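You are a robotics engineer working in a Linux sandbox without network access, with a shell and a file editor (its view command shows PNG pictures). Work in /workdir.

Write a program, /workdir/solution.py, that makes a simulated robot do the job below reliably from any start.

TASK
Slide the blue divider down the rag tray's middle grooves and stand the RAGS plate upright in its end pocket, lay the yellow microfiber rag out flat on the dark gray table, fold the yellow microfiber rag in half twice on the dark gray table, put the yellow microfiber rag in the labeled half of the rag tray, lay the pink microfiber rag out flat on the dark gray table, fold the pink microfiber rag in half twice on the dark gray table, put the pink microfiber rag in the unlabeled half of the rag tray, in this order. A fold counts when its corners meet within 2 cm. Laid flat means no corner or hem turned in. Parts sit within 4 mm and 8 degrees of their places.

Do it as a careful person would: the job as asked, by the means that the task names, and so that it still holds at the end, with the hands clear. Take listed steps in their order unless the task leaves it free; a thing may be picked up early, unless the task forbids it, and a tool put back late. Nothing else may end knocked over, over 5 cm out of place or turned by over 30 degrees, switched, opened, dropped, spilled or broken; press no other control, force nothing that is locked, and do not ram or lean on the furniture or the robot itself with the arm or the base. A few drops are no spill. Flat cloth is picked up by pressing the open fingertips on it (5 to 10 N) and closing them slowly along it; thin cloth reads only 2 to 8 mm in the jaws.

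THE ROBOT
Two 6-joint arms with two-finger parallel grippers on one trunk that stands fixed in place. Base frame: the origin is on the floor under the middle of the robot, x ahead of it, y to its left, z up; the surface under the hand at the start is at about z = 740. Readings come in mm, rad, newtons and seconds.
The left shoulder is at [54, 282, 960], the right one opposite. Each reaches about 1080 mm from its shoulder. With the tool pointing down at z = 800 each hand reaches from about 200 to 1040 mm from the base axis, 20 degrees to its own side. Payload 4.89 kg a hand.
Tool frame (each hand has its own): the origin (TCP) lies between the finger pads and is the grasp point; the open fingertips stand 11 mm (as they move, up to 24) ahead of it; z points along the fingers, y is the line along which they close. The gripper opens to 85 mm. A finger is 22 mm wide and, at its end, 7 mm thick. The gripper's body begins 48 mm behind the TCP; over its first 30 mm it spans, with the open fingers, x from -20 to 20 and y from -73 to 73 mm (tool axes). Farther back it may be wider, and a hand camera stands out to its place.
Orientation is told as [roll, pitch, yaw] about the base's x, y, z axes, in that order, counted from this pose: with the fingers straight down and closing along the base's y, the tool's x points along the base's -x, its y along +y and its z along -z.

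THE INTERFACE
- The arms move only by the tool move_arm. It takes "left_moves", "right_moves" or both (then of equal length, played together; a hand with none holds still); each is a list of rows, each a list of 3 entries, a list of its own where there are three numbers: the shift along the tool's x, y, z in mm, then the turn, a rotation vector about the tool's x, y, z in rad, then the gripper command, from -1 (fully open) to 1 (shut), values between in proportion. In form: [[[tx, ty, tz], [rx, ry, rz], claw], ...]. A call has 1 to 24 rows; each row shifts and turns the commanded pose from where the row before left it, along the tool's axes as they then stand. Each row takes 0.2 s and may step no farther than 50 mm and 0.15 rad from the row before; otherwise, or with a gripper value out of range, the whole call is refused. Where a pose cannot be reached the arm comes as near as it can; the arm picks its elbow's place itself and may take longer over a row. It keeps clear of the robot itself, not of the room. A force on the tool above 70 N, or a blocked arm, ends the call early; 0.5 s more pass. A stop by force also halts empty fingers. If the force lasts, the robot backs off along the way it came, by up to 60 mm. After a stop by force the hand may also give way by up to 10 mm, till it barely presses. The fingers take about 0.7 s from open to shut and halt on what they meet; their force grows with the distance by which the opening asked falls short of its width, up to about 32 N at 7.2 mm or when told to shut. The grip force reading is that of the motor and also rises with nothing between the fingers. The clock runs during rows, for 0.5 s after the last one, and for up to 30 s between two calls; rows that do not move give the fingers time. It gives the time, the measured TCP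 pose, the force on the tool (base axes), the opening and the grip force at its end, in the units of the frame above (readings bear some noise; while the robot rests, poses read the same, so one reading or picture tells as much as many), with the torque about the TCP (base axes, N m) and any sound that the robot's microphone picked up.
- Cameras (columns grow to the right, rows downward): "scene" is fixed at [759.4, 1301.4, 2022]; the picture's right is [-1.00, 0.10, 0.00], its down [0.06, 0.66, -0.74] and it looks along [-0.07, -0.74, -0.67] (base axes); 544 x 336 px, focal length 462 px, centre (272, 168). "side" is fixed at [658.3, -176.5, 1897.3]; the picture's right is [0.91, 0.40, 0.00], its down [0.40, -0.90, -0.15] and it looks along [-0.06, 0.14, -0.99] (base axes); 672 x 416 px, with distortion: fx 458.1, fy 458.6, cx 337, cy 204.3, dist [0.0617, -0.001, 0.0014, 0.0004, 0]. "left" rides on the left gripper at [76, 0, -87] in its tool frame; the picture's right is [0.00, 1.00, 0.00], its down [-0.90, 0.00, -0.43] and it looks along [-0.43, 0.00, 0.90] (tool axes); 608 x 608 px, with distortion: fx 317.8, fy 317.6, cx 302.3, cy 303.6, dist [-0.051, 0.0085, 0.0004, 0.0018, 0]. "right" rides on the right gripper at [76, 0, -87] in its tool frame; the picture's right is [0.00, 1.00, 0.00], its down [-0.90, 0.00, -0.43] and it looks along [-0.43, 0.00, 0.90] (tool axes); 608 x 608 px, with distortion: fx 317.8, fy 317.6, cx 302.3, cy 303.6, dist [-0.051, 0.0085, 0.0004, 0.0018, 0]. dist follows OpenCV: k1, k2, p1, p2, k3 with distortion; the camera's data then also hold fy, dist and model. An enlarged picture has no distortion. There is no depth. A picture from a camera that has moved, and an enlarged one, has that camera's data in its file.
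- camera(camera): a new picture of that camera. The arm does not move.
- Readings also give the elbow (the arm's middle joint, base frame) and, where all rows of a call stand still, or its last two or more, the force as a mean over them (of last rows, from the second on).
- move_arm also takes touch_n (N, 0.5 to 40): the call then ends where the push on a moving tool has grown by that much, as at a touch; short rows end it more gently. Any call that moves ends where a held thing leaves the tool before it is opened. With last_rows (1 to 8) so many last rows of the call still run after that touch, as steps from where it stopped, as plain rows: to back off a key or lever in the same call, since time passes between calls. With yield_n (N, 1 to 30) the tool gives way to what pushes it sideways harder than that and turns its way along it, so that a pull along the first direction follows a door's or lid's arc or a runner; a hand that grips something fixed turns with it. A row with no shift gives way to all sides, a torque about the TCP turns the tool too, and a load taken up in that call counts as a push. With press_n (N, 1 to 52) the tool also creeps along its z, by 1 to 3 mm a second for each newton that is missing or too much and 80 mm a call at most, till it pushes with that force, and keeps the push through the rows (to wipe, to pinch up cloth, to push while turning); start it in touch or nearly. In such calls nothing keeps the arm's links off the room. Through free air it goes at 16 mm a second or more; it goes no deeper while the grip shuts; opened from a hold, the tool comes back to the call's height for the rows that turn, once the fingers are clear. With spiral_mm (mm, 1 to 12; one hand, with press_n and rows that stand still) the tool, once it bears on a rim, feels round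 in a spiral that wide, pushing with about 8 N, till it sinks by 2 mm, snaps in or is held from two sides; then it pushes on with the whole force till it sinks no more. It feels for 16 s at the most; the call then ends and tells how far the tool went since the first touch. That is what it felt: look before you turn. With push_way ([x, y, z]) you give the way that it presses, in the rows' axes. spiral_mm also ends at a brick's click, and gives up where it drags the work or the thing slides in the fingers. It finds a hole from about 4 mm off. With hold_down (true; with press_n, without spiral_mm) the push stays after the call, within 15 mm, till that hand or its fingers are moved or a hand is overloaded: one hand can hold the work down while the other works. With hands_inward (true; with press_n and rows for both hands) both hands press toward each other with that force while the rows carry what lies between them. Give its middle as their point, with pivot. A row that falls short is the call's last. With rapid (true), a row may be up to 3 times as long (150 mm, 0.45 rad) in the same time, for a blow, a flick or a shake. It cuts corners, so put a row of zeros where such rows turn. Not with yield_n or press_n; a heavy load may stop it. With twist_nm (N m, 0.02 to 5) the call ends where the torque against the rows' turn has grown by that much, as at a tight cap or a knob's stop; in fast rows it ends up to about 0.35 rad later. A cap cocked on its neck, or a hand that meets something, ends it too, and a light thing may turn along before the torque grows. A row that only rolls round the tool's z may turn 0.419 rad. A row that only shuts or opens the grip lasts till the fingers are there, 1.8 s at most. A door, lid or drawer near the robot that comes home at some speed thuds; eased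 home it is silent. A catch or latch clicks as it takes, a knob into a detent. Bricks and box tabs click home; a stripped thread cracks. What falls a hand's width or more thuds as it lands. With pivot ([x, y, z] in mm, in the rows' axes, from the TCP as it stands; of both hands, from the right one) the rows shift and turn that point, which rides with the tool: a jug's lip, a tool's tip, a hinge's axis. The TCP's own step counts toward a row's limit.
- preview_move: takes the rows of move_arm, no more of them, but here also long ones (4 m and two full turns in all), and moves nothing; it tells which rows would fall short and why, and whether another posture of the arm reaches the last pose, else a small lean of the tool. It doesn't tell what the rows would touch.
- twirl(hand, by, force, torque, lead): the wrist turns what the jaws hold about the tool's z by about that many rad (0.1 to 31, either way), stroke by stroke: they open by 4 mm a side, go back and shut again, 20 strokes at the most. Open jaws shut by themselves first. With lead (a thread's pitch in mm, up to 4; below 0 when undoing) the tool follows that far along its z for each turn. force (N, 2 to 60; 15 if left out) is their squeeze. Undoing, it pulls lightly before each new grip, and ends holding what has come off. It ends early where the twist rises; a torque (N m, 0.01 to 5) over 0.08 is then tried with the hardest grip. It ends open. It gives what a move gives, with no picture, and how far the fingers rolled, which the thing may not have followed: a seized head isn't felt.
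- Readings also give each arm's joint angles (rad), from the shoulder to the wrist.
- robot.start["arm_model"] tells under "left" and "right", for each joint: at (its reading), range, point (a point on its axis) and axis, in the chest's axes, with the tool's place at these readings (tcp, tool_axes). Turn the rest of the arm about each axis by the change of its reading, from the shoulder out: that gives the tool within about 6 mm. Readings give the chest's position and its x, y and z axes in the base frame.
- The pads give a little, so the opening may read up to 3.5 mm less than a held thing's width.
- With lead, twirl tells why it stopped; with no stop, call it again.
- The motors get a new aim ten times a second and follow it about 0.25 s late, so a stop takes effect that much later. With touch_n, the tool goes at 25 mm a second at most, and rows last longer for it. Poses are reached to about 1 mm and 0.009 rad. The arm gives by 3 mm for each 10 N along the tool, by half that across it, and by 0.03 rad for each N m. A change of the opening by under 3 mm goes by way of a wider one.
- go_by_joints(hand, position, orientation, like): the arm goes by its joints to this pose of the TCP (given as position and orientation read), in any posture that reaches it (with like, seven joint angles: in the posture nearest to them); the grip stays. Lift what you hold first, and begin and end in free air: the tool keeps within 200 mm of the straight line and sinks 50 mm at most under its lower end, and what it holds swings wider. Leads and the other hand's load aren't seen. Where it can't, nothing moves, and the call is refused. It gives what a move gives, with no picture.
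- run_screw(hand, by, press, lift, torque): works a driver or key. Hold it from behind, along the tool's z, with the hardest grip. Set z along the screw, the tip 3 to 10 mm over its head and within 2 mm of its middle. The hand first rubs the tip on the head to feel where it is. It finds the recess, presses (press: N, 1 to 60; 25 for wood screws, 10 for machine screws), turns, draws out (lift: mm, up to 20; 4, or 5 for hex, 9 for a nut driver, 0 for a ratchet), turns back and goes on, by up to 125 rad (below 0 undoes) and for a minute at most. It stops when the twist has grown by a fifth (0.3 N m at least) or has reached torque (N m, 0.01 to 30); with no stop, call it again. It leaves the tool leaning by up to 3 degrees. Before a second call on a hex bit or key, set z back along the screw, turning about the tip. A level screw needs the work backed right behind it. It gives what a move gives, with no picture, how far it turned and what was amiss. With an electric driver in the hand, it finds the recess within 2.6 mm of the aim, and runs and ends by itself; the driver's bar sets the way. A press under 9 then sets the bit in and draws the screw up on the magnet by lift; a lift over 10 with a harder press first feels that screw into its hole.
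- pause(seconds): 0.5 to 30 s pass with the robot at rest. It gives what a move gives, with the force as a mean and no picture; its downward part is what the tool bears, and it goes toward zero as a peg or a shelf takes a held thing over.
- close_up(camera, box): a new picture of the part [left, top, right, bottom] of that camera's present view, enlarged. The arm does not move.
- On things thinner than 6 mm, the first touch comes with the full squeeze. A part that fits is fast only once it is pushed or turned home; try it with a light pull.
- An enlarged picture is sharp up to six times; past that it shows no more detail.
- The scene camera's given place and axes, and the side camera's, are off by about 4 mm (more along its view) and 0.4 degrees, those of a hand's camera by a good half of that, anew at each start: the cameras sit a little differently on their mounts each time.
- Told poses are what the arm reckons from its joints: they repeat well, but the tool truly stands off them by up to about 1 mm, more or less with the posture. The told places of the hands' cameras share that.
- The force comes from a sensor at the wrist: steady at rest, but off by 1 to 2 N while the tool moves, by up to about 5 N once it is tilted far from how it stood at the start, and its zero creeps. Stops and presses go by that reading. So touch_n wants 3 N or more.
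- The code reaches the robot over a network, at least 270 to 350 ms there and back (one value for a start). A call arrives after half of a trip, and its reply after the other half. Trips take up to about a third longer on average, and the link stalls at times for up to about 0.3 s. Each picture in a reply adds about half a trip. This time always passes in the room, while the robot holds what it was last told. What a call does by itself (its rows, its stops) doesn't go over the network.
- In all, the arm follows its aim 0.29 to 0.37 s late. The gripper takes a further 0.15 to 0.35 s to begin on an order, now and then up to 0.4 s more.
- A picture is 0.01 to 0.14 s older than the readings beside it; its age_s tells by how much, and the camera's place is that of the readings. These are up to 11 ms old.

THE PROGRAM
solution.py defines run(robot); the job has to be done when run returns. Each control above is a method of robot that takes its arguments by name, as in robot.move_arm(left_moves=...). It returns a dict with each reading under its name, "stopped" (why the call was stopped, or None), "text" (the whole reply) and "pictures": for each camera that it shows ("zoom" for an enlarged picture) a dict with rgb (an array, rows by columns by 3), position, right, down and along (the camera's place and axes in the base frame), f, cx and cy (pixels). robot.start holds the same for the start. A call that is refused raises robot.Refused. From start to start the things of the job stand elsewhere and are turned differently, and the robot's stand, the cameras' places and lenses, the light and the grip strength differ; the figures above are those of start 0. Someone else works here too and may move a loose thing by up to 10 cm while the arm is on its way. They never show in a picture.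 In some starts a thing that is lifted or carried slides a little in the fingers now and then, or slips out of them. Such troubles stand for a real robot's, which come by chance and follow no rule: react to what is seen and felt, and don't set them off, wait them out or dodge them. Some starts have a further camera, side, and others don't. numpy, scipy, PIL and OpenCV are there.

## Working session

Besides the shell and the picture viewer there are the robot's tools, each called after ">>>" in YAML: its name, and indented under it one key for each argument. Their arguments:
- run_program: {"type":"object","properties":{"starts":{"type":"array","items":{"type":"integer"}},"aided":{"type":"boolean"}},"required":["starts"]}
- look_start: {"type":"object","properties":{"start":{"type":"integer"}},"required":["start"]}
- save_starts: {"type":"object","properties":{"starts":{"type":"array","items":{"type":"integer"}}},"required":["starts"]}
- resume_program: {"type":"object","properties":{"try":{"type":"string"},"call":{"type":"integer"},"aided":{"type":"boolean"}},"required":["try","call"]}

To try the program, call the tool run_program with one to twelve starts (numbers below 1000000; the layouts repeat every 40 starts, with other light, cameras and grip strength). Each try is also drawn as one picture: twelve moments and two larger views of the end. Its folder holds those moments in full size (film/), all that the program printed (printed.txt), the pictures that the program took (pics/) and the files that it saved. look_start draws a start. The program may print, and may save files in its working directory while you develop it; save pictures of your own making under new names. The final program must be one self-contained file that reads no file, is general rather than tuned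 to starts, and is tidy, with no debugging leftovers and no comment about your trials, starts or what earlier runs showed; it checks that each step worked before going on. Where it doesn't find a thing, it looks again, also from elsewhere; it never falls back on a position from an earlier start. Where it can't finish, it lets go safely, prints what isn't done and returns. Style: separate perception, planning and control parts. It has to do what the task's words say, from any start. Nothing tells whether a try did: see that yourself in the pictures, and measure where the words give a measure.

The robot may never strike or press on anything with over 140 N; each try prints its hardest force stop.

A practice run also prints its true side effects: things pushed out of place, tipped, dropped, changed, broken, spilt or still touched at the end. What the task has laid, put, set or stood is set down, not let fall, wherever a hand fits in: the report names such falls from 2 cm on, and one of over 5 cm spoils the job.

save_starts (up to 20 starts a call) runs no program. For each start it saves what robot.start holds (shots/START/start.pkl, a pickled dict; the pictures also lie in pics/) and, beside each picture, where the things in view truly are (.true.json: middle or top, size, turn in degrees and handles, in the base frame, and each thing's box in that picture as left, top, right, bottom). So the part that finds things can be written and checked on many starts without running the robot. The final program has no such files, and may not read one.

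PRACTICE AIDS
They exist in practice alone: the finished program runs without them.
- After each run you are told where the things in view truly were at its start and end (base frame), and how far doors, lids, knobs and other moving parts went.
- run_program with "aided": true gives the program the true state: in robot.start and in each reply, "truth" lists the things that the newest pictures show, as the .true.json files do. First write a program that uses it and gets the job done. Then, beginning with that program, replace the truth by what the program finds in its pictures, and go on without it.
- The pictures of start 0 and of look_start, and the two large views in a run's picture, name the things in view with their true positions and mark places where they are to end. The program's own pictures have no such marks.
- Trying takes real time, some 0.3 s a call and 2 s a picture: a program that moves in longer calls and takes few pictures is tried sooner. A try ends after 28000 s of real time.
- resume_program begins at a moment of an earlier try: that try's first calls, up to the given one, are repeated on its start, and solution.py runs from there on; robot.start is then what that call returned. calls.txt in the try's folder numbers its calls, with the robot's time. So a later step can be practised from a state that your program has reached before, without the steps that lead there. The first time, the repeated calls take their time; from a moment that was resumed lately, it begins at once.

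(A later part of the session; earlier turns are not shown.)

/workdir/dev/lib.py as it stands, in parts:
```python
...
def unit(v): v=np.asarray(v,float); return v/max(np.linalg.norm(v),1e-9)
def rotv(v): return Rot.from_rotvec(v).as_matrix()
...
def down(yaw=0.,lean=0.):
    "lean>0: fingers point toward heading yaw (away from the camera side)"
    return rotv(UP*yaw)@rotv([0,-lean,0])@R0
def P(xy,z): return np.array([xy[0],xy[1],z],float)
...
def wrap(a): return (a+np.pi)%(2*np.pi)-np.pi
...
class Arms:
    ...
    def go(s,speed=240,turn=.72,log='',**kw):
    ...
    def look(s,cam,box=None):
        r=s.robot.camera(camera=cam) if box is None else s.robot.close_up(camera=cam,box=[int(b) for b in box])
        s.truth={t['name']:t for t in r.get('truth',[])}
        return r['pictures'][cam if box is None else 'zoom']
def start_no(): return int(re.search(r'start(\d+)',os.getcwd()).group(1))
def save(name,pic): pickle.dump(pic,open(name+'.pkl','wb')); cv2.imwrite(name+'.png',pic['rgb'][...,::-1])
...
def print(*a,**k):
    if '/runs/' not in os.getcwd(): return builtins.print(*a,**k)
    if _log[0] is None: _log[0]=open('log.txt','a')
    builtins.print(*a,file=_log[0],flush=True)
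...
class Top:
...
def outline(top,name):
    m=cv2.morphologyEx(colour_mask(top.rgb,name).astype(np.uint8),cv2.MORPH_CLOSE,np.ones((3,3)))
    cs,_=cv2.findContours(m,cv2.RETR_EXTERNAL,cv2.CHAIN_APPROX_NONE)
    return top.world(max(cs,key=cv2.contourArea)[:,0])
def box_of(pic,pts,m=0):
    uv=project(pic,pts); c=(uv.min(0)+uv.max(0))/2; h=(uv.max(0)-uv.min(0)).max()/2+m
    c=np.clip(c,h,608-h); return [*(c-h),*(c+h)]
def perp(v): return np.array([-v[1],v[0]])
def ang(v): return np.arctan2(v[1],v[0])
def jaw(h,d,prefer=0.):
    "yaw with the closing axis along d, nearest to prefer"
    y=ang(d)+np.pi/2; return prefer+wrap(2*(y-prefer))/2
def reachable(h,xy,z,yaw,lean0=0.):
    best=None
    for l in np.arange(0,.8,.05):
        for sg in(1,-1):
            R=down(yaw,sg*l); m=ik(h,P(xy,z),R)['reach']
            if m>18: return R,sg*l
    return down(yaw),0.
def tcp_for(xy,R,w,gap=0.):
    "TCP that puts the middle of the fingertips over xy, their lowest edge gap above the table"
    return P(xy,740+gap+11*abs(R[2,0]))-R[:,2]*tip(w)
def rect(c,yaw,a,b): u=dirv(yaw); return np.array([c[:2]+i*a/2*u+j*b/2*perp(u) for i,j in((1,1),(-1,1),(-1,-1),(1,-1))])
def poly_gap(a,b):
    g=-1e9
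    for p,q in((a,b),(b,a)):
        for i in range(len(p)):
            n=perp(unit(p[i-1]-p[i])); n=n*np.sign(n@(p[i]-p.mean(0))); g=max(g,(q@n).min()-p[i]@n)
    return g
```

```bash
cd /workdir; ls; ls runs | head -80; cat dev/lib.py
```

```text
dev
mont.py
pics
runs
shots
solution.py
start0
summ.py
v
002_start0
003_start0
003_start1
003_start2
003_start3
004_start0
004_start1
004_start10
004_start11
004_start2
004_start3
004_start4
004_start5
004_start6
004_start7
004_start8
004_start9
005_start0
005_start1
005_start10
005_start11
005_start2
005_start3
005_start5
005_start9
006_start0
006_start1
006_start10
006_start16
006_start2
006_start3
006_start5
006_start9
import numpy as np, time, os, pickle, re, cv2
from scipy.spatial.transform import Rotation as Rot
TABLE_Z=740.
UP=np.array([0,0,1.])
R0=np.diag([-1.,1,-1])
def unit(v): v=np.asarray(v,float); return v/max(np.linalg.norm(v),1e-9)
def rotv(v): return Rot.from_rotvec(v).as_matrix()
def ori(rpy): return Rot.from_euler('xyz',rpy).as_matrix()@R0
def down(yaw=0.,lean=0.):
    "lean>0: fingers point toward heading yaw (away from the camera side)"
    return rotv(UP*yaw)@rotv([0,-lean,0])@R0
def P(xy,z): return np.array([xy[0],xy[1],z],float)
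def dirv(a): return np.array([np.cos(a),np.sin(a)])
def wrap(a): return (a+np.pi)%(2*np.pi)-np.pi
def tip(w): return 11+np.sqrt(57.3**2-(37-(85-w)/2)**2)-43.8
BASE={'left':np.array([60,420,960.]),'right':np.array([60,-420,960.])}
def ik(h,p,R):
    m=np.diag([1,-1,1.]) if h=='left' else np.eye(3)
    z=m@R[:,2]; x=m@R[:,0]; W=m@(p-BASE[h])-242*z
    r=np.hypot(W[0],W[1]); q0=np.arctan2(W[1],W[0])-np.arcsin(min(1,134/r))
    e=np.array([np.cos(q0),np.sin(q0),0]); n=np.cross(UP,e)
    a=np.cross(z,n); s=np.linalg.norm(a); a/=s
    w=W-100*a; u,v=w@e,w@UP; d=np.hypot(u,v)
    q5=np.arctan2(s,z@n); q6=np.arctan2(-x@np.cross(z,a),-x@a)
    return dict(reach=817-d,q0=q0,pitch=np.arctan2(-a[2],a@e),q5=q5,q6=q6)
class Arms:
    def __init__(s,robot):
        s.robot=robot; s.last=robot.start; s.t0=time.time()
        s.p={};s.R={};s.w={}
        for h in BASE:
            s.p[h],s.R[h]=s.pose(h); s.w[h]=85. if s.last[h+'_gripper_width']>80 else (0. if s.last[h+'_gripper_width']<12 else s.last[h+'_gripper_width'])
    def pose(s,h): return np.array(s.last[h+'_position'],float),ori(s.last[h+'_orientation'])
    def force(s,h): return np.array(s.last[h+'_ft_force'])
    def width(s,h): return s.last[h+'_gripper_width']
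    def go(s,speed=240,turn=.72,log='',**kw):
        ways={h:kw.pop(h) for h in list(kw) if h in BASE}
        ways={h:(w if isinstance(w,list) else [w]) for h,w in ways.items()}
        if speed>250: kw['rapid']=True
        cur={h:(s.p[h],s.R[h],s.w[h]) for h in ways}; seq={h:[] for h in ways}
        for k in range(max(map(len,ways.values()))):
            goal={};n=1
            for h,w in ways.items():
                t=(tuple(w[k])+(None,)*4)[:4] if k<len(w) else (None,)*4
                g=tuple(c if v is None else v for c,v in zip(cur[h],t[:3])); g=(np.asarray(g[0],float),g[1],g[2])
                rv=Rot.from_matrix(cur[h][1].T@g[1]).as_rotvec(); goal[h]=(g,rv)
                n=max(n,np.ceil(np.linalg.norm(g[0]-cur[h][0])/(speed*.2)),np.ceil(np.linalg.norm(rv)/(turn*.2)),t[3] or 1)
            for h,(g,rv) in goal.items():
                p,R,w=cur[h]
                for i in range(1,int(n)+1):
                    f=i/n; seq[h].append((p+f*(g[0]-p),R@rotv(rv*f),w+f*(g[2]-w)))
                cur[h]=g
        N=len(next(iter(seq.values()))); t=time.time(); c0=s.last['clock']
        for i in range(0,N,24):
            args={};before={}
            for h in seq:
                p,R=s.p[h],s.R[h]; rows=[]; before[h]=(p,R,s.w[h])
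                for q,Q,w in seq[h][i:i+24]:
                    rows.append([(R.T@(q-p)).tolist(),Rot.from_matrix(R.T@Q).as_rotvec().tolist(),float(np.clip(1-w/42.5,-1,1))]); p,R=q,Q
                args[h+'_moves']=rows; s.p[h],s.R[h],s.w[h]=p,R,w
            s.last=r=s.robot.move_arm(**args,**kw)
            for h in seq:
                p,R=s.pose(h); f=s.force(h)
                free=p-(R@np.diag([.15,.15,.3])@R.T@f if np.linalg.norm(f)>3 else 0)
                if r['stopped']:
                    m=re.search(r'row (\d+)',r['stopped'])
                    if m: _,s.R[h],s.w[h]=seq[h][min(N-1,i+int(m.group(1))-1)]
                    s.p[h]=free
                elif 'press_n' in kw: s.p[h]=s.p[h]+R[:,2]*((free-s.p[h])@R[:,2])
                elif np.linalg.norm(free-s.p[h])>2.5:
                    print('   resync',h,np.round(free-s.p[h],1)); s.p[h]=free
                if np.linalg.norm(Rot.from_matrix(R.T@s.R[h]).as_rotvec())>.04:
                    print('   resync R',h,np.round(Rot.from_matrix(R.T@s.R[h]).as_rotvec(),3)); s.R[h]=R
            if r['stopped']: break
        extra=[l for l in r['text'].split('\n') if not re.match(r'(left_|right_|chest|clock|left joints|right joints)',l)]
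        print(f"[{r['clock']:.1f} +{r['clock']-c0:.1f} real {time.time()-t:.0f}] {log} n={N}",*[f"{h[0]} {np.round(s.pose(h)[0],1).tolist()} F{s.force(h).tolist()} w{s.width(h)}" for h in seq],*extra)
        return r
    def look(s,cam,box=None):
        r=s.robot.camera(camera=cam) if box is None else s.robot.close_up(camera=cam,box=[int(b) for b in box])
        s.truth={t['name']:t for t in r.get('truth',[])}
        return r['pictures'][cam if box is None else 'zoom']
def start_no(): return int(re.search(r'start(\d+)',os.getcwd()).group(1))
def save(name,pic): pickle.dump(pic,open(name+'.pkl','wb')); cv2.imwrite(name+'.png',pic['rgb'][...,::-1])
import builtins
_log=[None]
def print(*a,**k):
    if '/runs/' not in os.getcwd(): return builtins.print(*a,**k)
    if _log[0] is None: _log[0]=open('log.txt','a')
    builtins.print(*a,file=_log[0],flush=True)
def project(pic,pts):
    d=np.asarray(pts,float)-pic['position']; z=np.maximum(d@pic['along'],1e-3); x=d@pic['right']/z; y=d@pic['down']/z
    if 'dist' in pic:
        k1,k2,p1,p2,k3=pic['dist']; r=np.minimum(x*x+y*y,3); g=1+r*(k1+r*(k2+r*k3))
        x,y=x*g+2*p1*x*y+p2*(r+2*x*x),y*g+p1*(r+2*y*y)+2*p2*x*y
    return np.stack([pic['cx']+pic['f']*x,pic['cy']+pic.get('fy',pic['f'])*y],-1)
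class Top:
    "image rows run along -x, columns along -y"
    def __init__(s,pic,c,half,z=742.,res=1.):
        s.c=np.array(c[:2],float); s.res=res; s.n=n=int(2*half/res); s.z=z
        j,i=np.meshgrid(np.arange(n),np.arange(n)); w=s.world(np.stack([j,i],-1))
        uv=project(pic,np.concatenate([w,np.full((n,n,1),z)],-1)).astype(np.float32)
        s.rgb=cv2.remap(pic['rgb'],uv[...,0],uv[...,1],cv2.INTER_LINEAR)
    def world(s,px): return s.c-(np.asarray(px,float)[...,::-1]-s.n/2)*s.res
    def pixel(s,w): return (s.n/2-(np.asarray(w,float)[...,:2]-s.c)/s.res)[...,::-1]
def colour_mask(rgb,name):
    f=cv2.GaussianBlur(rgb,(0,0),.7).astype(np.float32)+4; r,g,b=f[...,0],f[...,1],f[...,2]
    if name[0]=='y': return (b<.56*g)&(g>.78*r)&(g<1.2*r)&(g>30)
    return (g<.78*r)&(b>1.02*g)&(r>40)
def outline(top,name):
    m=cv2.morphologyEx(colour_mask(top.rgb,name).astype(np.uint8),cv2.MORPH_CLOSE,np.ones((3,3)))
    cs,_=cv2.findContours(m,cv2.RETR_EXTERNAL,cv2.CHAIN_APPROX_NONE)
    return top.world(max(cs,key=cv2.contourArea)[:,0])
def box_of(pic,pts,m=0):
    uv=project(pic,pts); c=(uv.min(0)+uv.max(0))/2; h=(uv.max(0)-uv.min(0)).max()/2+m
    c=np.clip(c,h,608-h); return [*(c-h),*(c+h)]
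def perp(v): return np.array([-v[1],v[0]])
def ang(v): return np.arctan2(v[1],v[0])
def jaw(h,d,prefer=0.):
    "yaw with the closing axis along d, nearest to prefer"
    y=ang(d)+np.pi/2; return prefer+wrap(2*(y-prefer))/2
def reachable(h,xy,z,yaw,lean0=0.):
    best=None
    for l in np.arange(0,.8,.05):
        for sg in(1,-1):
            R=down(yaw,sg*l); m=ik(h,P(xy,z),R)['reach']
            if m>18: return R,sg*l
    return down(yaw),0.
def tcp_for(xy,R,w,gap=0.):
    "TCP that puts the middle of the fingertips over xy, their lowest edge gap above the table"
    return P(xy,740+gap+11*abs(R[2,0]))-R[:,2]*tip(w)
def rect(c,yaw,a,b): u=dirv(yaw); return np.array([c[:2]+i*a/2*u+j*b/2*perp(u) for i,j in((1,1),(-1,1),(-1,-1),(1,-1))])
def poly_gap(a,b):
    g=-1e9
    for p,q in((a,b),(b,a)):
        for i in range(len(p)):
            n=perp(unit(p[i-1]-p[i])); n=n*np.sign(n@(p[i]-p.mean(0))); g=max(g,(q@n).min()-p[i]@n)
    return g
```

```bash
cd /workdir; cat runs/005_start0/solution.py 2>/dev/null || (d=$(ls -d runs/005* | head -1); cat $d/solution.py); cat mont.py
```

```text
import sys; sys.path.insert(0,'/workdir/dev')
from lib import *
from lib import print
Y='yellow microfiber rag'; K='pink microfiber rag'
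def run(robot):
    A=Arms(robot); n=start_no()
    T={t['name']:t for t in robot.start['truth']}
    tab=np.array(T['dark gray table']['top']); xf=tab[0]-289; xb=xf+578; yl=tab[1]+605
    dv=T['tray divider']; hold=rect((np.array(dv['centre'])+T['label plate']['centre'])/2,np.radians(dv['yaw']),210,75)
    tray=rect(np.array(T['rag tray']['centre']),np.radians(T['rag tray']['yaw']),196,393)
    yc=next(y for y in np.arange(100,600,10) if min(poly_gap(rect(np.array([xf+175,y]),0,300,300),o) for o in(hold,tray))>35)
    C=np.array([xf+175,yc]); print('spot',C)
    def pinch(g,w=48,F=9,off=3):
        pre={};fin={};Rs={}
        for h,(q,d,prefer) in g.items():
            yaw=jaw(h,d,prefer); m=q+d*(w/2-off); R,l=reachable(h,m,765,yaw); print(h,'yaw',yaw,'lean',l)
            pre[h]=[(tcp_for(m,R,w,70),R,w),(tcp_for(m,R,w,5),)]; fin[h]=[(None,None,w,2),(tcp_for(m+d*w/2,R,w,5),None,0,5)]
        A.go(**pre,log='down',turn=1.5,speed=300)
        A.go(**fin,press_n=F,log='pinch')
    def top(name,c,rag=Y):
        A.go(left=[(P(A.p['left'],max(900,A.p['left'][2])),),(P(c+[10,0],1020),down(0),85)],right=[(P(A.p['right'],max(900,A.p['right'][2])),),([c[0]-50,c[1]-330,1020],down(0),85)],speed=500,turn=2,log='view')
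        pic=A.look('left',[100,0,505,405]); save(name,pic); t=A.truth[rag]; oc=np.array(t['own_corners'])
        print('TOP',n,name,t['lies_open'],t['top_z'],t['own_corners'],[round(np.linalg.norm(oc[i]-oc[i-1])) for i in range(4)]); return pic,oc
    # park
    c=np.array(T[K]['centre'][:2],float); R,l=reachable('left',c,765,0)
    A.go(left=[(P(c,900),R,70),(tcp_for(c,R,70,14),)],right=([450,-250,1000],down(0),85),speed=300,turn=1.5)
    A.go(left=[(A.p['left']+[3,0,12],None,0,4),(P(c,950),)],log='grab')
    s=np.array([xb-115,yl-130]); R,l=reachable('left',s,900,0)
    A.go(left=[(P(s,950),R),(P(s,800),),(P(s,798),None,70,3),(P(s,900),)],log='park')
    pic,oc=top('a',np.array(T[Y]['centre'][:2]))
    t=Top(pic,oc.mean(0),250); o=outline(t,'y'); g={}
    for h,k in(('right',2),('left',3)):
        q=oc[k,:2]; i=np.argmin(np.linalg.norm(o-q,axis=1)); e=[unit(o[(i+s*25)%len(o)]-o[(i+s*4)%len(o)]) for s in(1,-1)]
        g[h]=(q,unit(e[0]+e[1]),0.)
    pinch(g)
    # turn so that the inner fingers face inward and back
    goal={}
    inw=[np.pi/2,np.pi/4][n%2]
    for h,sg in(('left',1),('right',-1)):
        d=g[h][1]; y0=jaw(h,d,0); dn=-np.array([np.cos(inw),sg*np.sin(inw)]); goal[h]=y0+wrap(ang(dn)-ang(d)); print(h,'yaw goal',goal[h])
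    x0=xf+60
    A.go(**{h:[(P(A.p[h],900),),(P([x0,yc+sg*100],1100),down(goal[h]))] for h,sg in(('left',1),('right',-1))},log='lift')
    save('b',A.look('left'))
    r=A.go(**{h:[(P([x0,yc+sg*160],1100),None,None,12)] for h,sg in(('left',1),('right',-1))},touch_n=3,log='spread')
    A.last=r=robot.pause(seconds=.5); print('D',n,A.pose('left')[0][1]-A.pose('right')[0][1],r['left_ft_force'],r['right_ft_force'],r['left_gripper_width'],r['right_gripper_width'])
    save('c',A.look('scene')); print(A.truth.get(Y))
    D=(A.p['left'][1]-A.p['right'][1])/2-4; way={}; rel={}
    for h,sg in(('left',1),('right',-1)):
        y=yc+sg*D; R,l=reachable(h,[xf+320,y+sg*20],765,goal[h]); dn=-np.array([np.cos(inw),sg*np.sin(inw)]); e=np.array([xf+290,y])
        way[h]=[([xf-40,y,1080],),([xf-40,y,990],),([xf+100,y,880],),([xf+220,y,800],R),(tcp_for(e,R,0,4),)]
        rel[h]=[(tcp_for(e-dn*24,R,48,4),None,48,4),(tcp_for(e-dn*24,R,48,4),None,48,2),(tcp_for(e-dn*30,R,48,60),)]
    A.go(**way,speed=180,log='lay'); A.go(**rel,log='release')
    pic,oc=top('d',C)
    if A.truth[Y]['lies_open']<.85: return
    far=sorted(oc[np.argsort(oc[:,0])[2:],:2],key=lambda p:p[1]); near=sorted(oc[np.argsort(oc[:,0])[:2],:2],key=lambda p:p[1])
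    v=unit(far[1]-far[0]); u=unit(near[0]+near[1]-far[0]-far[1]); ins=[20,40][n//2%2]; w=45
    g={'right':(far[0]+v*ins,u,1.5),'left':(far[1]-v*ins,u,-1.5)}; pinch(g,w=w)
    tgt={'right':near[0]+v*ins,'left':near[1]-v*ins}; way={};rel={}; pitch=[0,.6,.6][n%3]
    for h in g:
        a=g[h][0]+u*(w-3); b=tgt[h]-u*(w-3); R=A.R[h]; Rv=down(jaw(h,u,g[h][2])); Re=rotv(P(perp(u),0)*pitch)@Rv
        way[h]=[(tcp_for(a+(b-a)*f,Q,0,z),Q) for f,z,Q in((.1,45,R),(.35,80,Rv),(.65,80,Re),(.9,40,Re),(1,10,Re))]
        rel[h]=[(tcp_for(b+u*20,Re,45,14),None,45,4),(tcp_for(b+u*50,Re,45,50),)]
    A.go(**way,speed=150,log='fold'); save('e',A.look('left')); print(A.truth.get(Y)); A.go(**rel,log='release')
    pic,oc=top('f',C)
    ys=np.argsort(oc[:,1]); Lc=oc[ys[2:],:2].mean(0); Rc=oc[ys[:2],:2].mean(0); v=unit(Rc-Lc); u=perp(v)
    off=[60,35][n//2%2]
    pinch({'left':(Lc+u*off,v,0.)},w=w); a=Lc+u*off+v*(w-3); b=Rc+u*off-v*(w-3); Rv=A.R['left']; Re=rotv(P(perp(v),0)*pitch)@Rv
    A.go(left=[(tcp_for(a+(b-a)*f,Q,0,z),Q) for f,z,Q in((.1,45,Rv),(.35,80,Rv),(.65,80,Re),(.9,40,Re),(1,14,Re))],right=([450,-300,1000],),speed=150,log='fold2')
    save('g',A.look('left')); print(A.truth.get(Y))
    A.go(left=[(tcp_for(b+v*20,Re,45,18),None,45,4),(tcp_for(b+v*50,Re,45,50),)],log='release')
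    pic,oc=top('h',C)
import sys,cv2,numpy as np
def mont(files,cols,out,scale=1.0,labels=None):
    ims=[cv2.imread(f) if isinstance(f,str) else f for f in files]
    h=max(i.shape[0] for i in ims if i is not None); w=max(i.shape[1] for i in ims if i is not None)
    h2,w2=int(h*scale),int(w*scale)
    rows=(len(ims)+cols-1)//cols
    M=np.zeros((rows*h2,cols*w2,3),np.uint8)
    for k,i in enumerate(ims):
        if i is None: continue
        i=cv2.resize(i,None,fx=scale,fy=scale,interpolation=cv2.INTER_AREA if scale<1 else cv2.INTER_CUBIC)[:h2,:w2].copy()
        lab=labels[k] if labels else (files[k][-28:] if isinstance(files[k],str) else str(k))
        cv2.putText(i,lab,(3,14),0,0.45,(0,255,0),1)
        M[k//cols*h2:k//cols*h2+i.shape[0],k%cols*w2:k%cols*w2+i.shape[1]]=i
    cv2.imwrite(out,M)
if __name__=='__main__':
    mont(sys.argv[4:],int(sys.argv[2]),sys.argv[1],float(sys.argv[3]))
```

View /workdir/start0/pics/000_side.png

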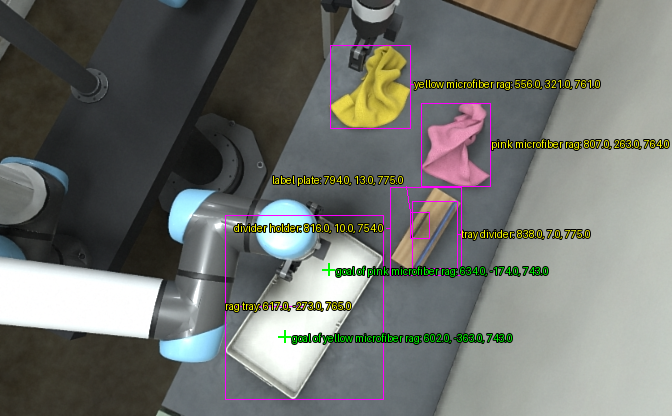

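```bash
cd /workdir; python3 mont.py v/a.png 4 0.6 runs/005_start{0,1,2,3}/d.png runs/005_start{0,1,2,3}/f.png; cat runs/005_start0/log.txt | cut -c1-330; cat start0/pics/000_side.true.json 2>/dev/null | head -50; cat shots/0/pics/000_side.true.json | cut -c1-3000
```

```text
spot [586. 130.]
[2.7 +2.7 real 4]  n=9 l [806.7, 262.8, 771.0] F[-0.2, 0.2, 1.8] w70.3 r [450.6, -249.6, 1000.4] F[0.0, 0.0, -0.1] w85.2
[5.3 +2.6 real 6] grab n=8 l [806.4, 263.6, 950.0] F[-0.4, -0.9, -0.4] w0.0
[10.3 +5.0 real 4] park n=15 l [874.0, 470.5, 899.8] F[-0.1, 0.1, -0.2] w70.0
[13.2 +2.9 real 3] view n=5 l [566.3, 321.1, 1018.7] F[-0.3, -0.4, 0.6] w84.8 r [506.9, -9.0, 1020.0] F[-0.1, -0.3, 0.2] w85.2
TOP 0 a 0.31 803.0 [[596.0, 382.0, 741.0], [510.0, 313.0, 748.0], [464.0, 215.0, 741.0], [642.0, 342.0, 744.0]] [61, 110, 108, 219]
right yaw -1.4364748848419282 lean 0.0
left yaw -0.8328740165688266 lean 0.0
[17.2 +4.0 real 4] down n=7 r [485.3, 218.2, 766.9] F[0.4, -0.4, 0.3] w48.0 l [626.8, 328.0, 766.1] F[-0.3, 0.4, 0.6] w48.4
[20.7 +3.5 real 11] pinch n=7 r [509.6, 222.5, 765.4] F[1.9, -0.8, 8.7] w2.9 l [610.6, 312.6, 765.1] F[0.8, 1.7, 12.4] w2.9
left yaw goal 0.0
right yaw goal 0.0
   resync right [ 0.5 -0.4 -2.9]
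[24.4 +3.7 real 15] lift n=13 l [470.5, 230.4, 1099.1] F[-0.6, 0.1, 0.3] w2.9 r [471.5, 29.6, 1097.1] F[0.4, -0.5, -0.3] w2.9
[26.6 +2.2 real 4] spread n=12 l [470.5, 238.4, 1098.6] F[1.1, -1.7, 0.1] w2.9 r [471.1, 22.4, 1098.5] F[0.2, 2.4, -0.3] w2.9 stopped in row 4 (right hand): the force on the tool changed by as much as was asked; the commanded pose now lies on the row's line, as far along as the tool got
D 0 215.9 [0.5, -1.6, 0.0] [0.0, 2.2, -0.1] 2.9 2.9
{'name': 'yellow microfiber rag', 'centre': [456.0, 133.0, 963.0], 'corners': [[489.0, 24.0, 1074.0], [501.0, 231.0, 1085.0], [437.0, 276.0, 830.0], [392.0, 18.0, 847.0]], 'top_z': 1088.0, 'own_corners': [[437.0, 276.0, 830.0], [392.0, 18.0, 847.0], [477.0, 22.0, 1074.0], [470.0, 239.0, 1081.0]], 'lies_open': 0.19}
[33.4 +5.4 real 14] lay n=19 l [701.4, 234.1, 768.2] F[-0.7, 0.1, 0.6] w2.9 r [701.4, 25.8, 767.2] F[0.3, -0.2, 0.1] w2.9
[36.0 +2.6 real 5] release n=8 l [701.3, 264.3, 821.4] F[0.2, 0.0, 0.2] w47.5 r [700.5, -3.9, 819.7] F[-0.1, -0.1, -0.5] w47.5
[38.8 +2.8 real 3] view n=4 l [596.1, 130.3, 1020.3] F[0.3, -0.1, 1.0] w85.2 r [536.9, -200.3, 1018.5] F[-0.2, -0.3, 0.6] w84.8
TOP 0 d 0.95 760.0 [[449.0, 291.0, 749.0], [447.0, -4.0, 741.0], [725.0, 0.0, 743.0], [714.0, 259.0, 749.0]] [267, 295, 278, 259]
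right yaw 1.519276580394619 lean 0.0
left yaw -1.622316073195174 lean 0.0
[42.9 +4.1 real 5] down n=8 r [705.2, 20.7, 765.8] F[-0.2, -0.2, 0.3] w44.9 l [695.6, 240.3, 767.1] F[0.3, -0.1, 1.2] w44.9
[46.6 +3.7 real 11] pinch n=7 r [682.6, 23.9, 765.4] F[-1.8, -0.6, 13.1] w3.6 l [674.9, 241.0, 766.6] F[2.0, 0.4, 9.9] w3.1
[49.9 +3.3 real 11] fold n=11 r [487.7, 16.1, 772.7] F[0.2, 7.0, 0.7] w2.9 l [491.3, 266.8, 773.5] F[-0.3, -7.5, 2.7] w2.4
{'name': 'yellow microfiber rag', 'centre': [515.0, 139.0, 745.0], 'corners': [[450.0, -1.0, 743.0], [580.0, -5.0, 741.0], [575.0, 287.0, 755.0], [446.0, 288.0, 749.0]], 'top_z': 769.0, 'own_corners': [[446.0, 288.0, 749.0], [450.0, -1.0, 743.0], [488.0, -5.0, 760.0], [514.0, 264.0, 753.0]], 'lies_open': 0.46}
   resync right [-0.5  0.3 -2.9]
[52.6 +2.7 real 5] release n=5 r [437.7, 16.7, 809.0] F[0.5, -0.7, 0.0] w45.1 l [441.9, 271.6, 810.3] F[0.8, -0.5, 0.5] w44.9
[55.0 +2.4 real 2] view n=6 l [595.9, 128.9, 1018.5] F[-0.2, 0.5, 0.7] w85.2 r [536.6, -200.6, 1020.1] F[0.5, -0.5, -0.1] w85.2
TOP 0 f 0.46 763.0 [[444.0, 289.0, 750.0], [449.0, 2.0, 742.0], [476.0, -2.0, 759.0], [517.0, 270.0, 753.0]] [75, 287, 32, 275]
left yaw -0.064311903502837 lean 0.0
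[57.8 +2.8 real 3] down n=6 l [539.8, 256.3, 765.9] F[-0.3, -0.6, 1.4] w44.9
[60.2 +2.4 real 6] pinch n=7 l [538.4, 234.5, 767.3] F[0.6, 4.2, 12.0] w6.8
[64.2 +4.0 real 14] fold2 n=15 l [525.2, 38.3, 777.5] F[0.3, 0.3, 2.0] w3.6 r [450.7, -300.1, 999.6] F[-0.1, -0.5, 0.1] w85.2
{'name': 'yellow microfiber rag', 'centre': [509.0, 64.0, 749.0], 'corners': [[580.0, -7.0, 742.0], [578.0, 123.0, 749.0], [447.0, 129.0, 744.0], [448.0, -2.0, 741.0]], 'top_z': 780.0, 'own_corners': [[434.0, 62.0, 751.0], [448.0, -2.0, 741.0], [471.0, -6.0, 759.0], [500.0, 48.0, 780.0]], 'lies_open': 0.22}
[66.8 +2.6 real 8] release n=5 l [521.6, -11.4, 811.4] F[-0.2, 0.2, 0.2] w45.6
[68.8 +2.0 real 2] view n=4 l [595.9, 130.1, 1019.3] F[-0.5, -0.1, 0.3] w84.8 r [536.8, -200.4, 1019.7] F[-0.1, -0.5, -0.2] w85.2
TOP 0 h 0.22 781.0 [[431.0, 57.0, 757.0], [448.0, -2.0, 741.0], [471.0, -6.0, 758.0], [503.0, 29.0, 778.0]] [80, 63, 29, 51]
{"time_s": 0.0, "things": [{"name": "rag tray", "centre": [617.0, -273.0, 765.0], "size": [196.0, 393.0, 50.0], "yaw": -9.0, "tilt": 0, "foot_top_z": [740.0, 790.0], "box": [225, 215, 383, 399]}, {"name": "tray divider", "centre": [838.0, 7.0, 775.0], "size": [188.0, 4.0, 58.0], "yaw": -99.0, "tilt": 0, "foot_top_z": [746.0, 804.0], "box": [412, 201, 457, 268]}, {"name": "label plate", "centre": [794.0, 13.0, 775.0], "size": [70.0, 5.0, 58.0], "yaw": -99.0, "tilt": 0, "foot_top_z": [746.0, 804.0], "box": [410, 212, 429, 238]}, {"name": "yellow microfiber rag", "centre": [556.0, 321.0, 761.0], "corners": [[584.0, 202.0, 746.0], [642.0, 342.0, 744.0], [516.0, 401.0, 741.0], [464.0, 215.0, 741.0]], "top_z": 803.0, "own_corners": [[596.0, 382.0, 741.0], [510.0, 313.0, 748.0], [464.0, 215.0, 741.0], [642.0, 342.0, 744.0]], "lies_open": 0.31, "box": [330, 45, 410, 128]}, {"name":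 "dark gray table", "top": [700.0, -5.0, 740.0], "size": [1210.0, 578.0], "yaw": -90.0}, {"name": "labeled half of the rag tray", "top": [602.0, -363.0, 743.0], "size": [186.0, 180.0], "yaw": -9.0}, {"name": "pink microfiber rag", "centre": [807.0, 263.0, 764.0], "corners": [[759.0, 154.0, 741.0], [911.0, 203.0, 761.0], [825.0, 380.0, 741.0], [724.0, 258.0, 751.0]], "top_z": 811.0, "own_corners": [[825.0, 380.0, 741.0], [810.0, 277.0, 741.0], [911.0, 203.0, 761.0], [759.0, 257.0, 741.0]], "lies_open": 0.27, "box": [421, 103, 490, 186]}, {"name": "unlabeled half of the rag tray", "top": [634.0, -174.0, 743.0], "size": [186.0, 180.0], "yaw": -9.0}, {"name": "divider holder", "centre": [816.0, 10.0, 754.0], "size": [210.0, 75.0, 28.0], "yaw": -99.0, "tilt": 0, "foot_top_z": [740.0, 768.0], "box": [390, 187, 461, 275]}]}
```

View /workdir/v/a.png

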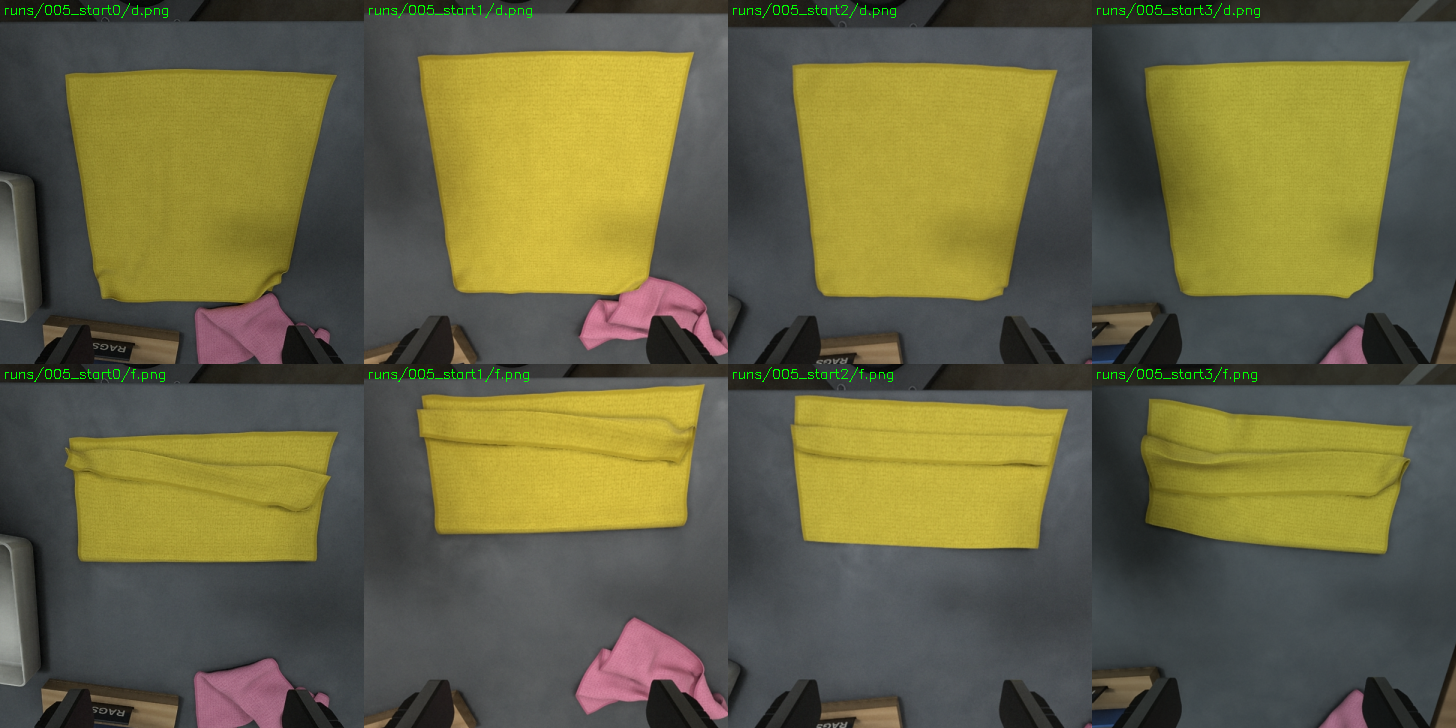

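```bash
cd /workdir; python3 - <<'E'
import re
s=open('dev/lib.py').read()
s=s.replace("            if r['stopped']: break\n        extra","            if r['stopped'] or re.search('out of reach|would meet',r['text']): break\n        extra")
open('dev/lib.py','w').write(s)
E
cat > dev/exp.py <<'E'
from lib import *
from lib import print
Y='yellow microfiber rag'; K='pink microfiber rag'
class X:
    def __init__(s,robot):
        s.robot=robot; s.A=Arms(robot); s.n=start_no(); s.var=s.n//40
        T=s.T={t['name']:t for t in pickle.load(open(f'/workdir/shots/{s.n%40}/truth.pkl','rb'))}
        tab=np.array(T['dark gray table']['top']); s.xf=xf=tab[0]-289; s.xb=xf+578; s.yl=tab[1]+605
        dv=T['tray divider']; hold=rect((np.array(dv['centre'])+T['label plate']['centre'])/2,np.radians(dv['yaw']),210,75)
        tray=rect(np.array(T['rag tray']['centre']),np.radians(T['rag tray']['yaw']),196,393)
        s.yc=next(y for y in np.arange(100,600,10) if min(poly_gap(rect(np.array([xf+175,y]),0,300,300),o) for o in(hold,tray))>35)
        s.C=np.array([xf+175,s.yc])
    def pinch(s,g,w=48,F=9,off=3,sym=False):
        A=s.A;pre={};fin={}
        for h,(q,d,prefer) in g.items():
            yaw=jaw(h,d,prefer); m=q if sym else q+d*(w/2-off); R,l=reachable(h,m,765,yaw)
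            pre[h]=[(tcp_for(m,R,w,70),R,w),(tcp_for(m,R,w,5),)]
            fin[h]=[(None,None,w,2),(tcp_for(m if sym else m+d*w/2,R,w,5),None,0,3 if sym else 5)]
        A.go(**pre,log='down',turn=1.5,speed=300)
        A.go(**fin,press_n=F,log='pinch')
    def top(s,name,c,rag=Y):
        A=s.A
        A.go(left=[(P(A.p['left'],max(900,A.p['left'][2])),),(P(c+[10,0],1020),down(0),85)],right=[(P(A.p['right'],max(900,A.p['right'][2])),),([min(c[0]-50,600),c[1]-330,1020],down(0),85)],speed=500,turn=2,log='view')
        pic=A.look('left',[100,0,505,405]); save(name,pic); t=A.truth[rag]; oc=np.array(t['own_corners'])
        print('TOP',s.n,name,t['lies_open'],t['top_z'],t['own_corners'],[round(np.linalg.norm(oc[i]-oc[i-1])) for i in range(4)]); s.t=t; return pic,oc
    def park(s):
        A=s.A;c=np.array(s.T[K]['centre'][:2],float); R,l=reachable('left',c,765,0)
        A.go(left=[(P(c,900),R,70),(tcp_for(c,R,70,14),)],right=([450,-250,1000],down(0),85),speed=300,turn=1.5)
        A.go(left=[(A.p['left']+[3,0,12],None,0,4),(P(c,950),)],log='grab')
        q=np.array([s.xb-115,s.yl-130]); R,l=reachable('left',q,900,0)
        A.go(left=[(P(q,950),R),(P(q,800),),(P(q,798),None,70,3),(P(q,900),)],log='park')
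    def spread(s,w,off,F=9):
        A=s.A; xf=s.xf; yc=s.yc
        pic,oc=s.top('a',np.array(s.T[Y]['centre'][:2]))
        t=Top(pic,oc.mean(0),250); o=outline(t,'y'); g={}
        for h,k in(('right',2),('left',3)):
            q=oc[k,:2]; i=np.argmin(np.linalg.norm(o-q,axis=1)); e=[unit(o[(i+k*25)%len(o)]-o[(i+k*4)%len(o)]) for k in(1,-1)]
            g[h]=(q,unit(e[0]+e[1]),0.)
        s.pinch(g,w=w,off=off,F=F)
        goal={};s.dn={}
        for h,sg in(('left',1),('right',-1)):
            d=g[h][1]; y0=jaw(h,d,0); s.dn[h]=dn=-unit([1,sg]); goal[h]=y0+wrap(ang(dn)-ang(d))
        x0=xf+60; HS=(('left',1),('right',-1))
        A.go(**{h:[(P(A.p[h],900),),(P([x0,yc+sg*90],1080),down(goal[h]))] for h,sg in HS},log='lift')
        A.go(**{h:[(P([x0,yc+sg*160],1080),None,None,12)] for h,sg in HS},touch_n=4,log='spread')
        D=(A.p['left'][1]-A.p['right'][1])/2-3; way={}; s.e={}; print('D',s.n,2*D)
        for h,sg in HS:
            y=yc+sg*D; R,l=reachable(h,[xf+320,y+sg*20],765,goal[h]); s.e[h]=e=np.array([xf+280,y])
            way[h]=[([xf-40,y,1070],),([xf-40,y,990],),([xf+100,y,880],),([xf+220,y,800],R),(tcp_for(e,R,0,6),)]
        A.go(**way,speed=180,log='lay')
    def unpinch(s,w,F):
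        A=s.A
        A.go(**{h:[(A.p[h]+[.5,0,0],None,0,3),(A.p[h]-P(s.dn[h],0)*w/2,None,w,6),(None,None,w,1)] for h in s.dn},press_n=F,log='unpinch')
        A.go(**{h:[(A.p[h]+[0,0,60],)] for h in s.dn},log='up')
    def midfold(s,mids,u,end,w=50,F=9,lean=.6,H=145,name=None):
        "mids: hand->(point,prefer); u: drag direction; end: shift of the spine"
        A=s.A; s.pinch({h:(q,u,pf) for h,(q,pf) in mids.items()},w=w,F=F,sym=True)
        way={};rel={};up={}
        for h,(q,pf) in mids.items():
            Rv=A.R[h]; Re=rotv(P(perp(u),0)*lean)@Rv; e=q+end-u*(w/2)
            up[h]=[(tcp_for(q,Rv,0,H),),(tcp_for(e-u*150,Rv,0,H),)]
            way[h]=[(tcp_for(e-u*k,Q,0,z),Q) for k,z,Q in((130,105,Rv),(70,50,Re),(25,18,Re),(0,10,Re))]
            rel[h]=[(tcp_for(e+u*3,Re,0,14),None,22,3),(tcp_for(e+u*35,Re,0,28),),(tcp_for(e+u*50,Re,0,60),)]
        A.go(**up,speed=150,log='raise')
        if name: save(name,A.look('scene',box_of(s.robot.start['pictures']['scene'],[A.p[h]+d for h in mids for d in([0,0,40],[0,0,-180],[160,0,0],[-160,0,0])]))); print(A.truth.get(Y))
        A.go(**way,speed=120,log='lay'); A.go(**rel,log='release')
E
python3 - <<'E'
import json,pickle,glob
for n in range(20):
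    T={}
    for f in sorted(glob.glob(f'/workdir/shots/{n}/pics/*.true.json')):
        for t in json.load(open(f))['things']: T[t['name']]=t
    pickle.dump(list(T.values()),open(f'/workdir/shots/{n}/truth.pkl','wb'))
E
sed -i 's/    c=np.clip(c,h,608-h); return/    H,W=pic["rgb"].shape[:2]; h=min(h,H\/2); c=np.clip(c,h,np.array([W,H])-h); return/' dev/lib.py
cat > solution.py <<'E'
import sys; sys.path.insert(0,'/workdir/dev')
from exp import *
from lib import print
def run(robot):
    s=X(robot); A=s.A; n=s.n; k=s.var
    w,off,F=[(55,-10,5),(60,-16,5),(50,3,5)][k%3]
    s.park(); s.spread(w,off); s.unpinch(w+8,F)
    pic,oc=s.top('d',s.C)
    if s.t['lies_open']<.85: return
    far=sorted(oc[np.argsort(oc[:,0])[2:],:2],key=lambda p:p[1]); near=sorted(oc[np.argsort(oc[:,0])[:2],:2],key=lambda p:p[1])
    v=unit(near[1]-near[0]); u=-perp(v); c=(near[0]+near[1])/2+u*147
    s.midfold({'left':(c+v*115,-1.5),'right':(c-v*115,1.5)},u,u*70,name='e')
    pic,oc=s.top('f',s.C)
    ys=np.argsort(oc[:,1]); Lc=oc[ys[2:],:2].mean(0); Rc=oc[ys[:2],:2].mean(0); v=unit(Lc-Rc); u=-perp(v); c=(Lc+Rc)/2+u*[72,60][n%2]
    s.midfold({'left':(c,0.)},v,v*70,w=60,F=12,name='g',H=160)
    pic,oc=s.top('h',s.C)
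E
```

```text
(no output)
```

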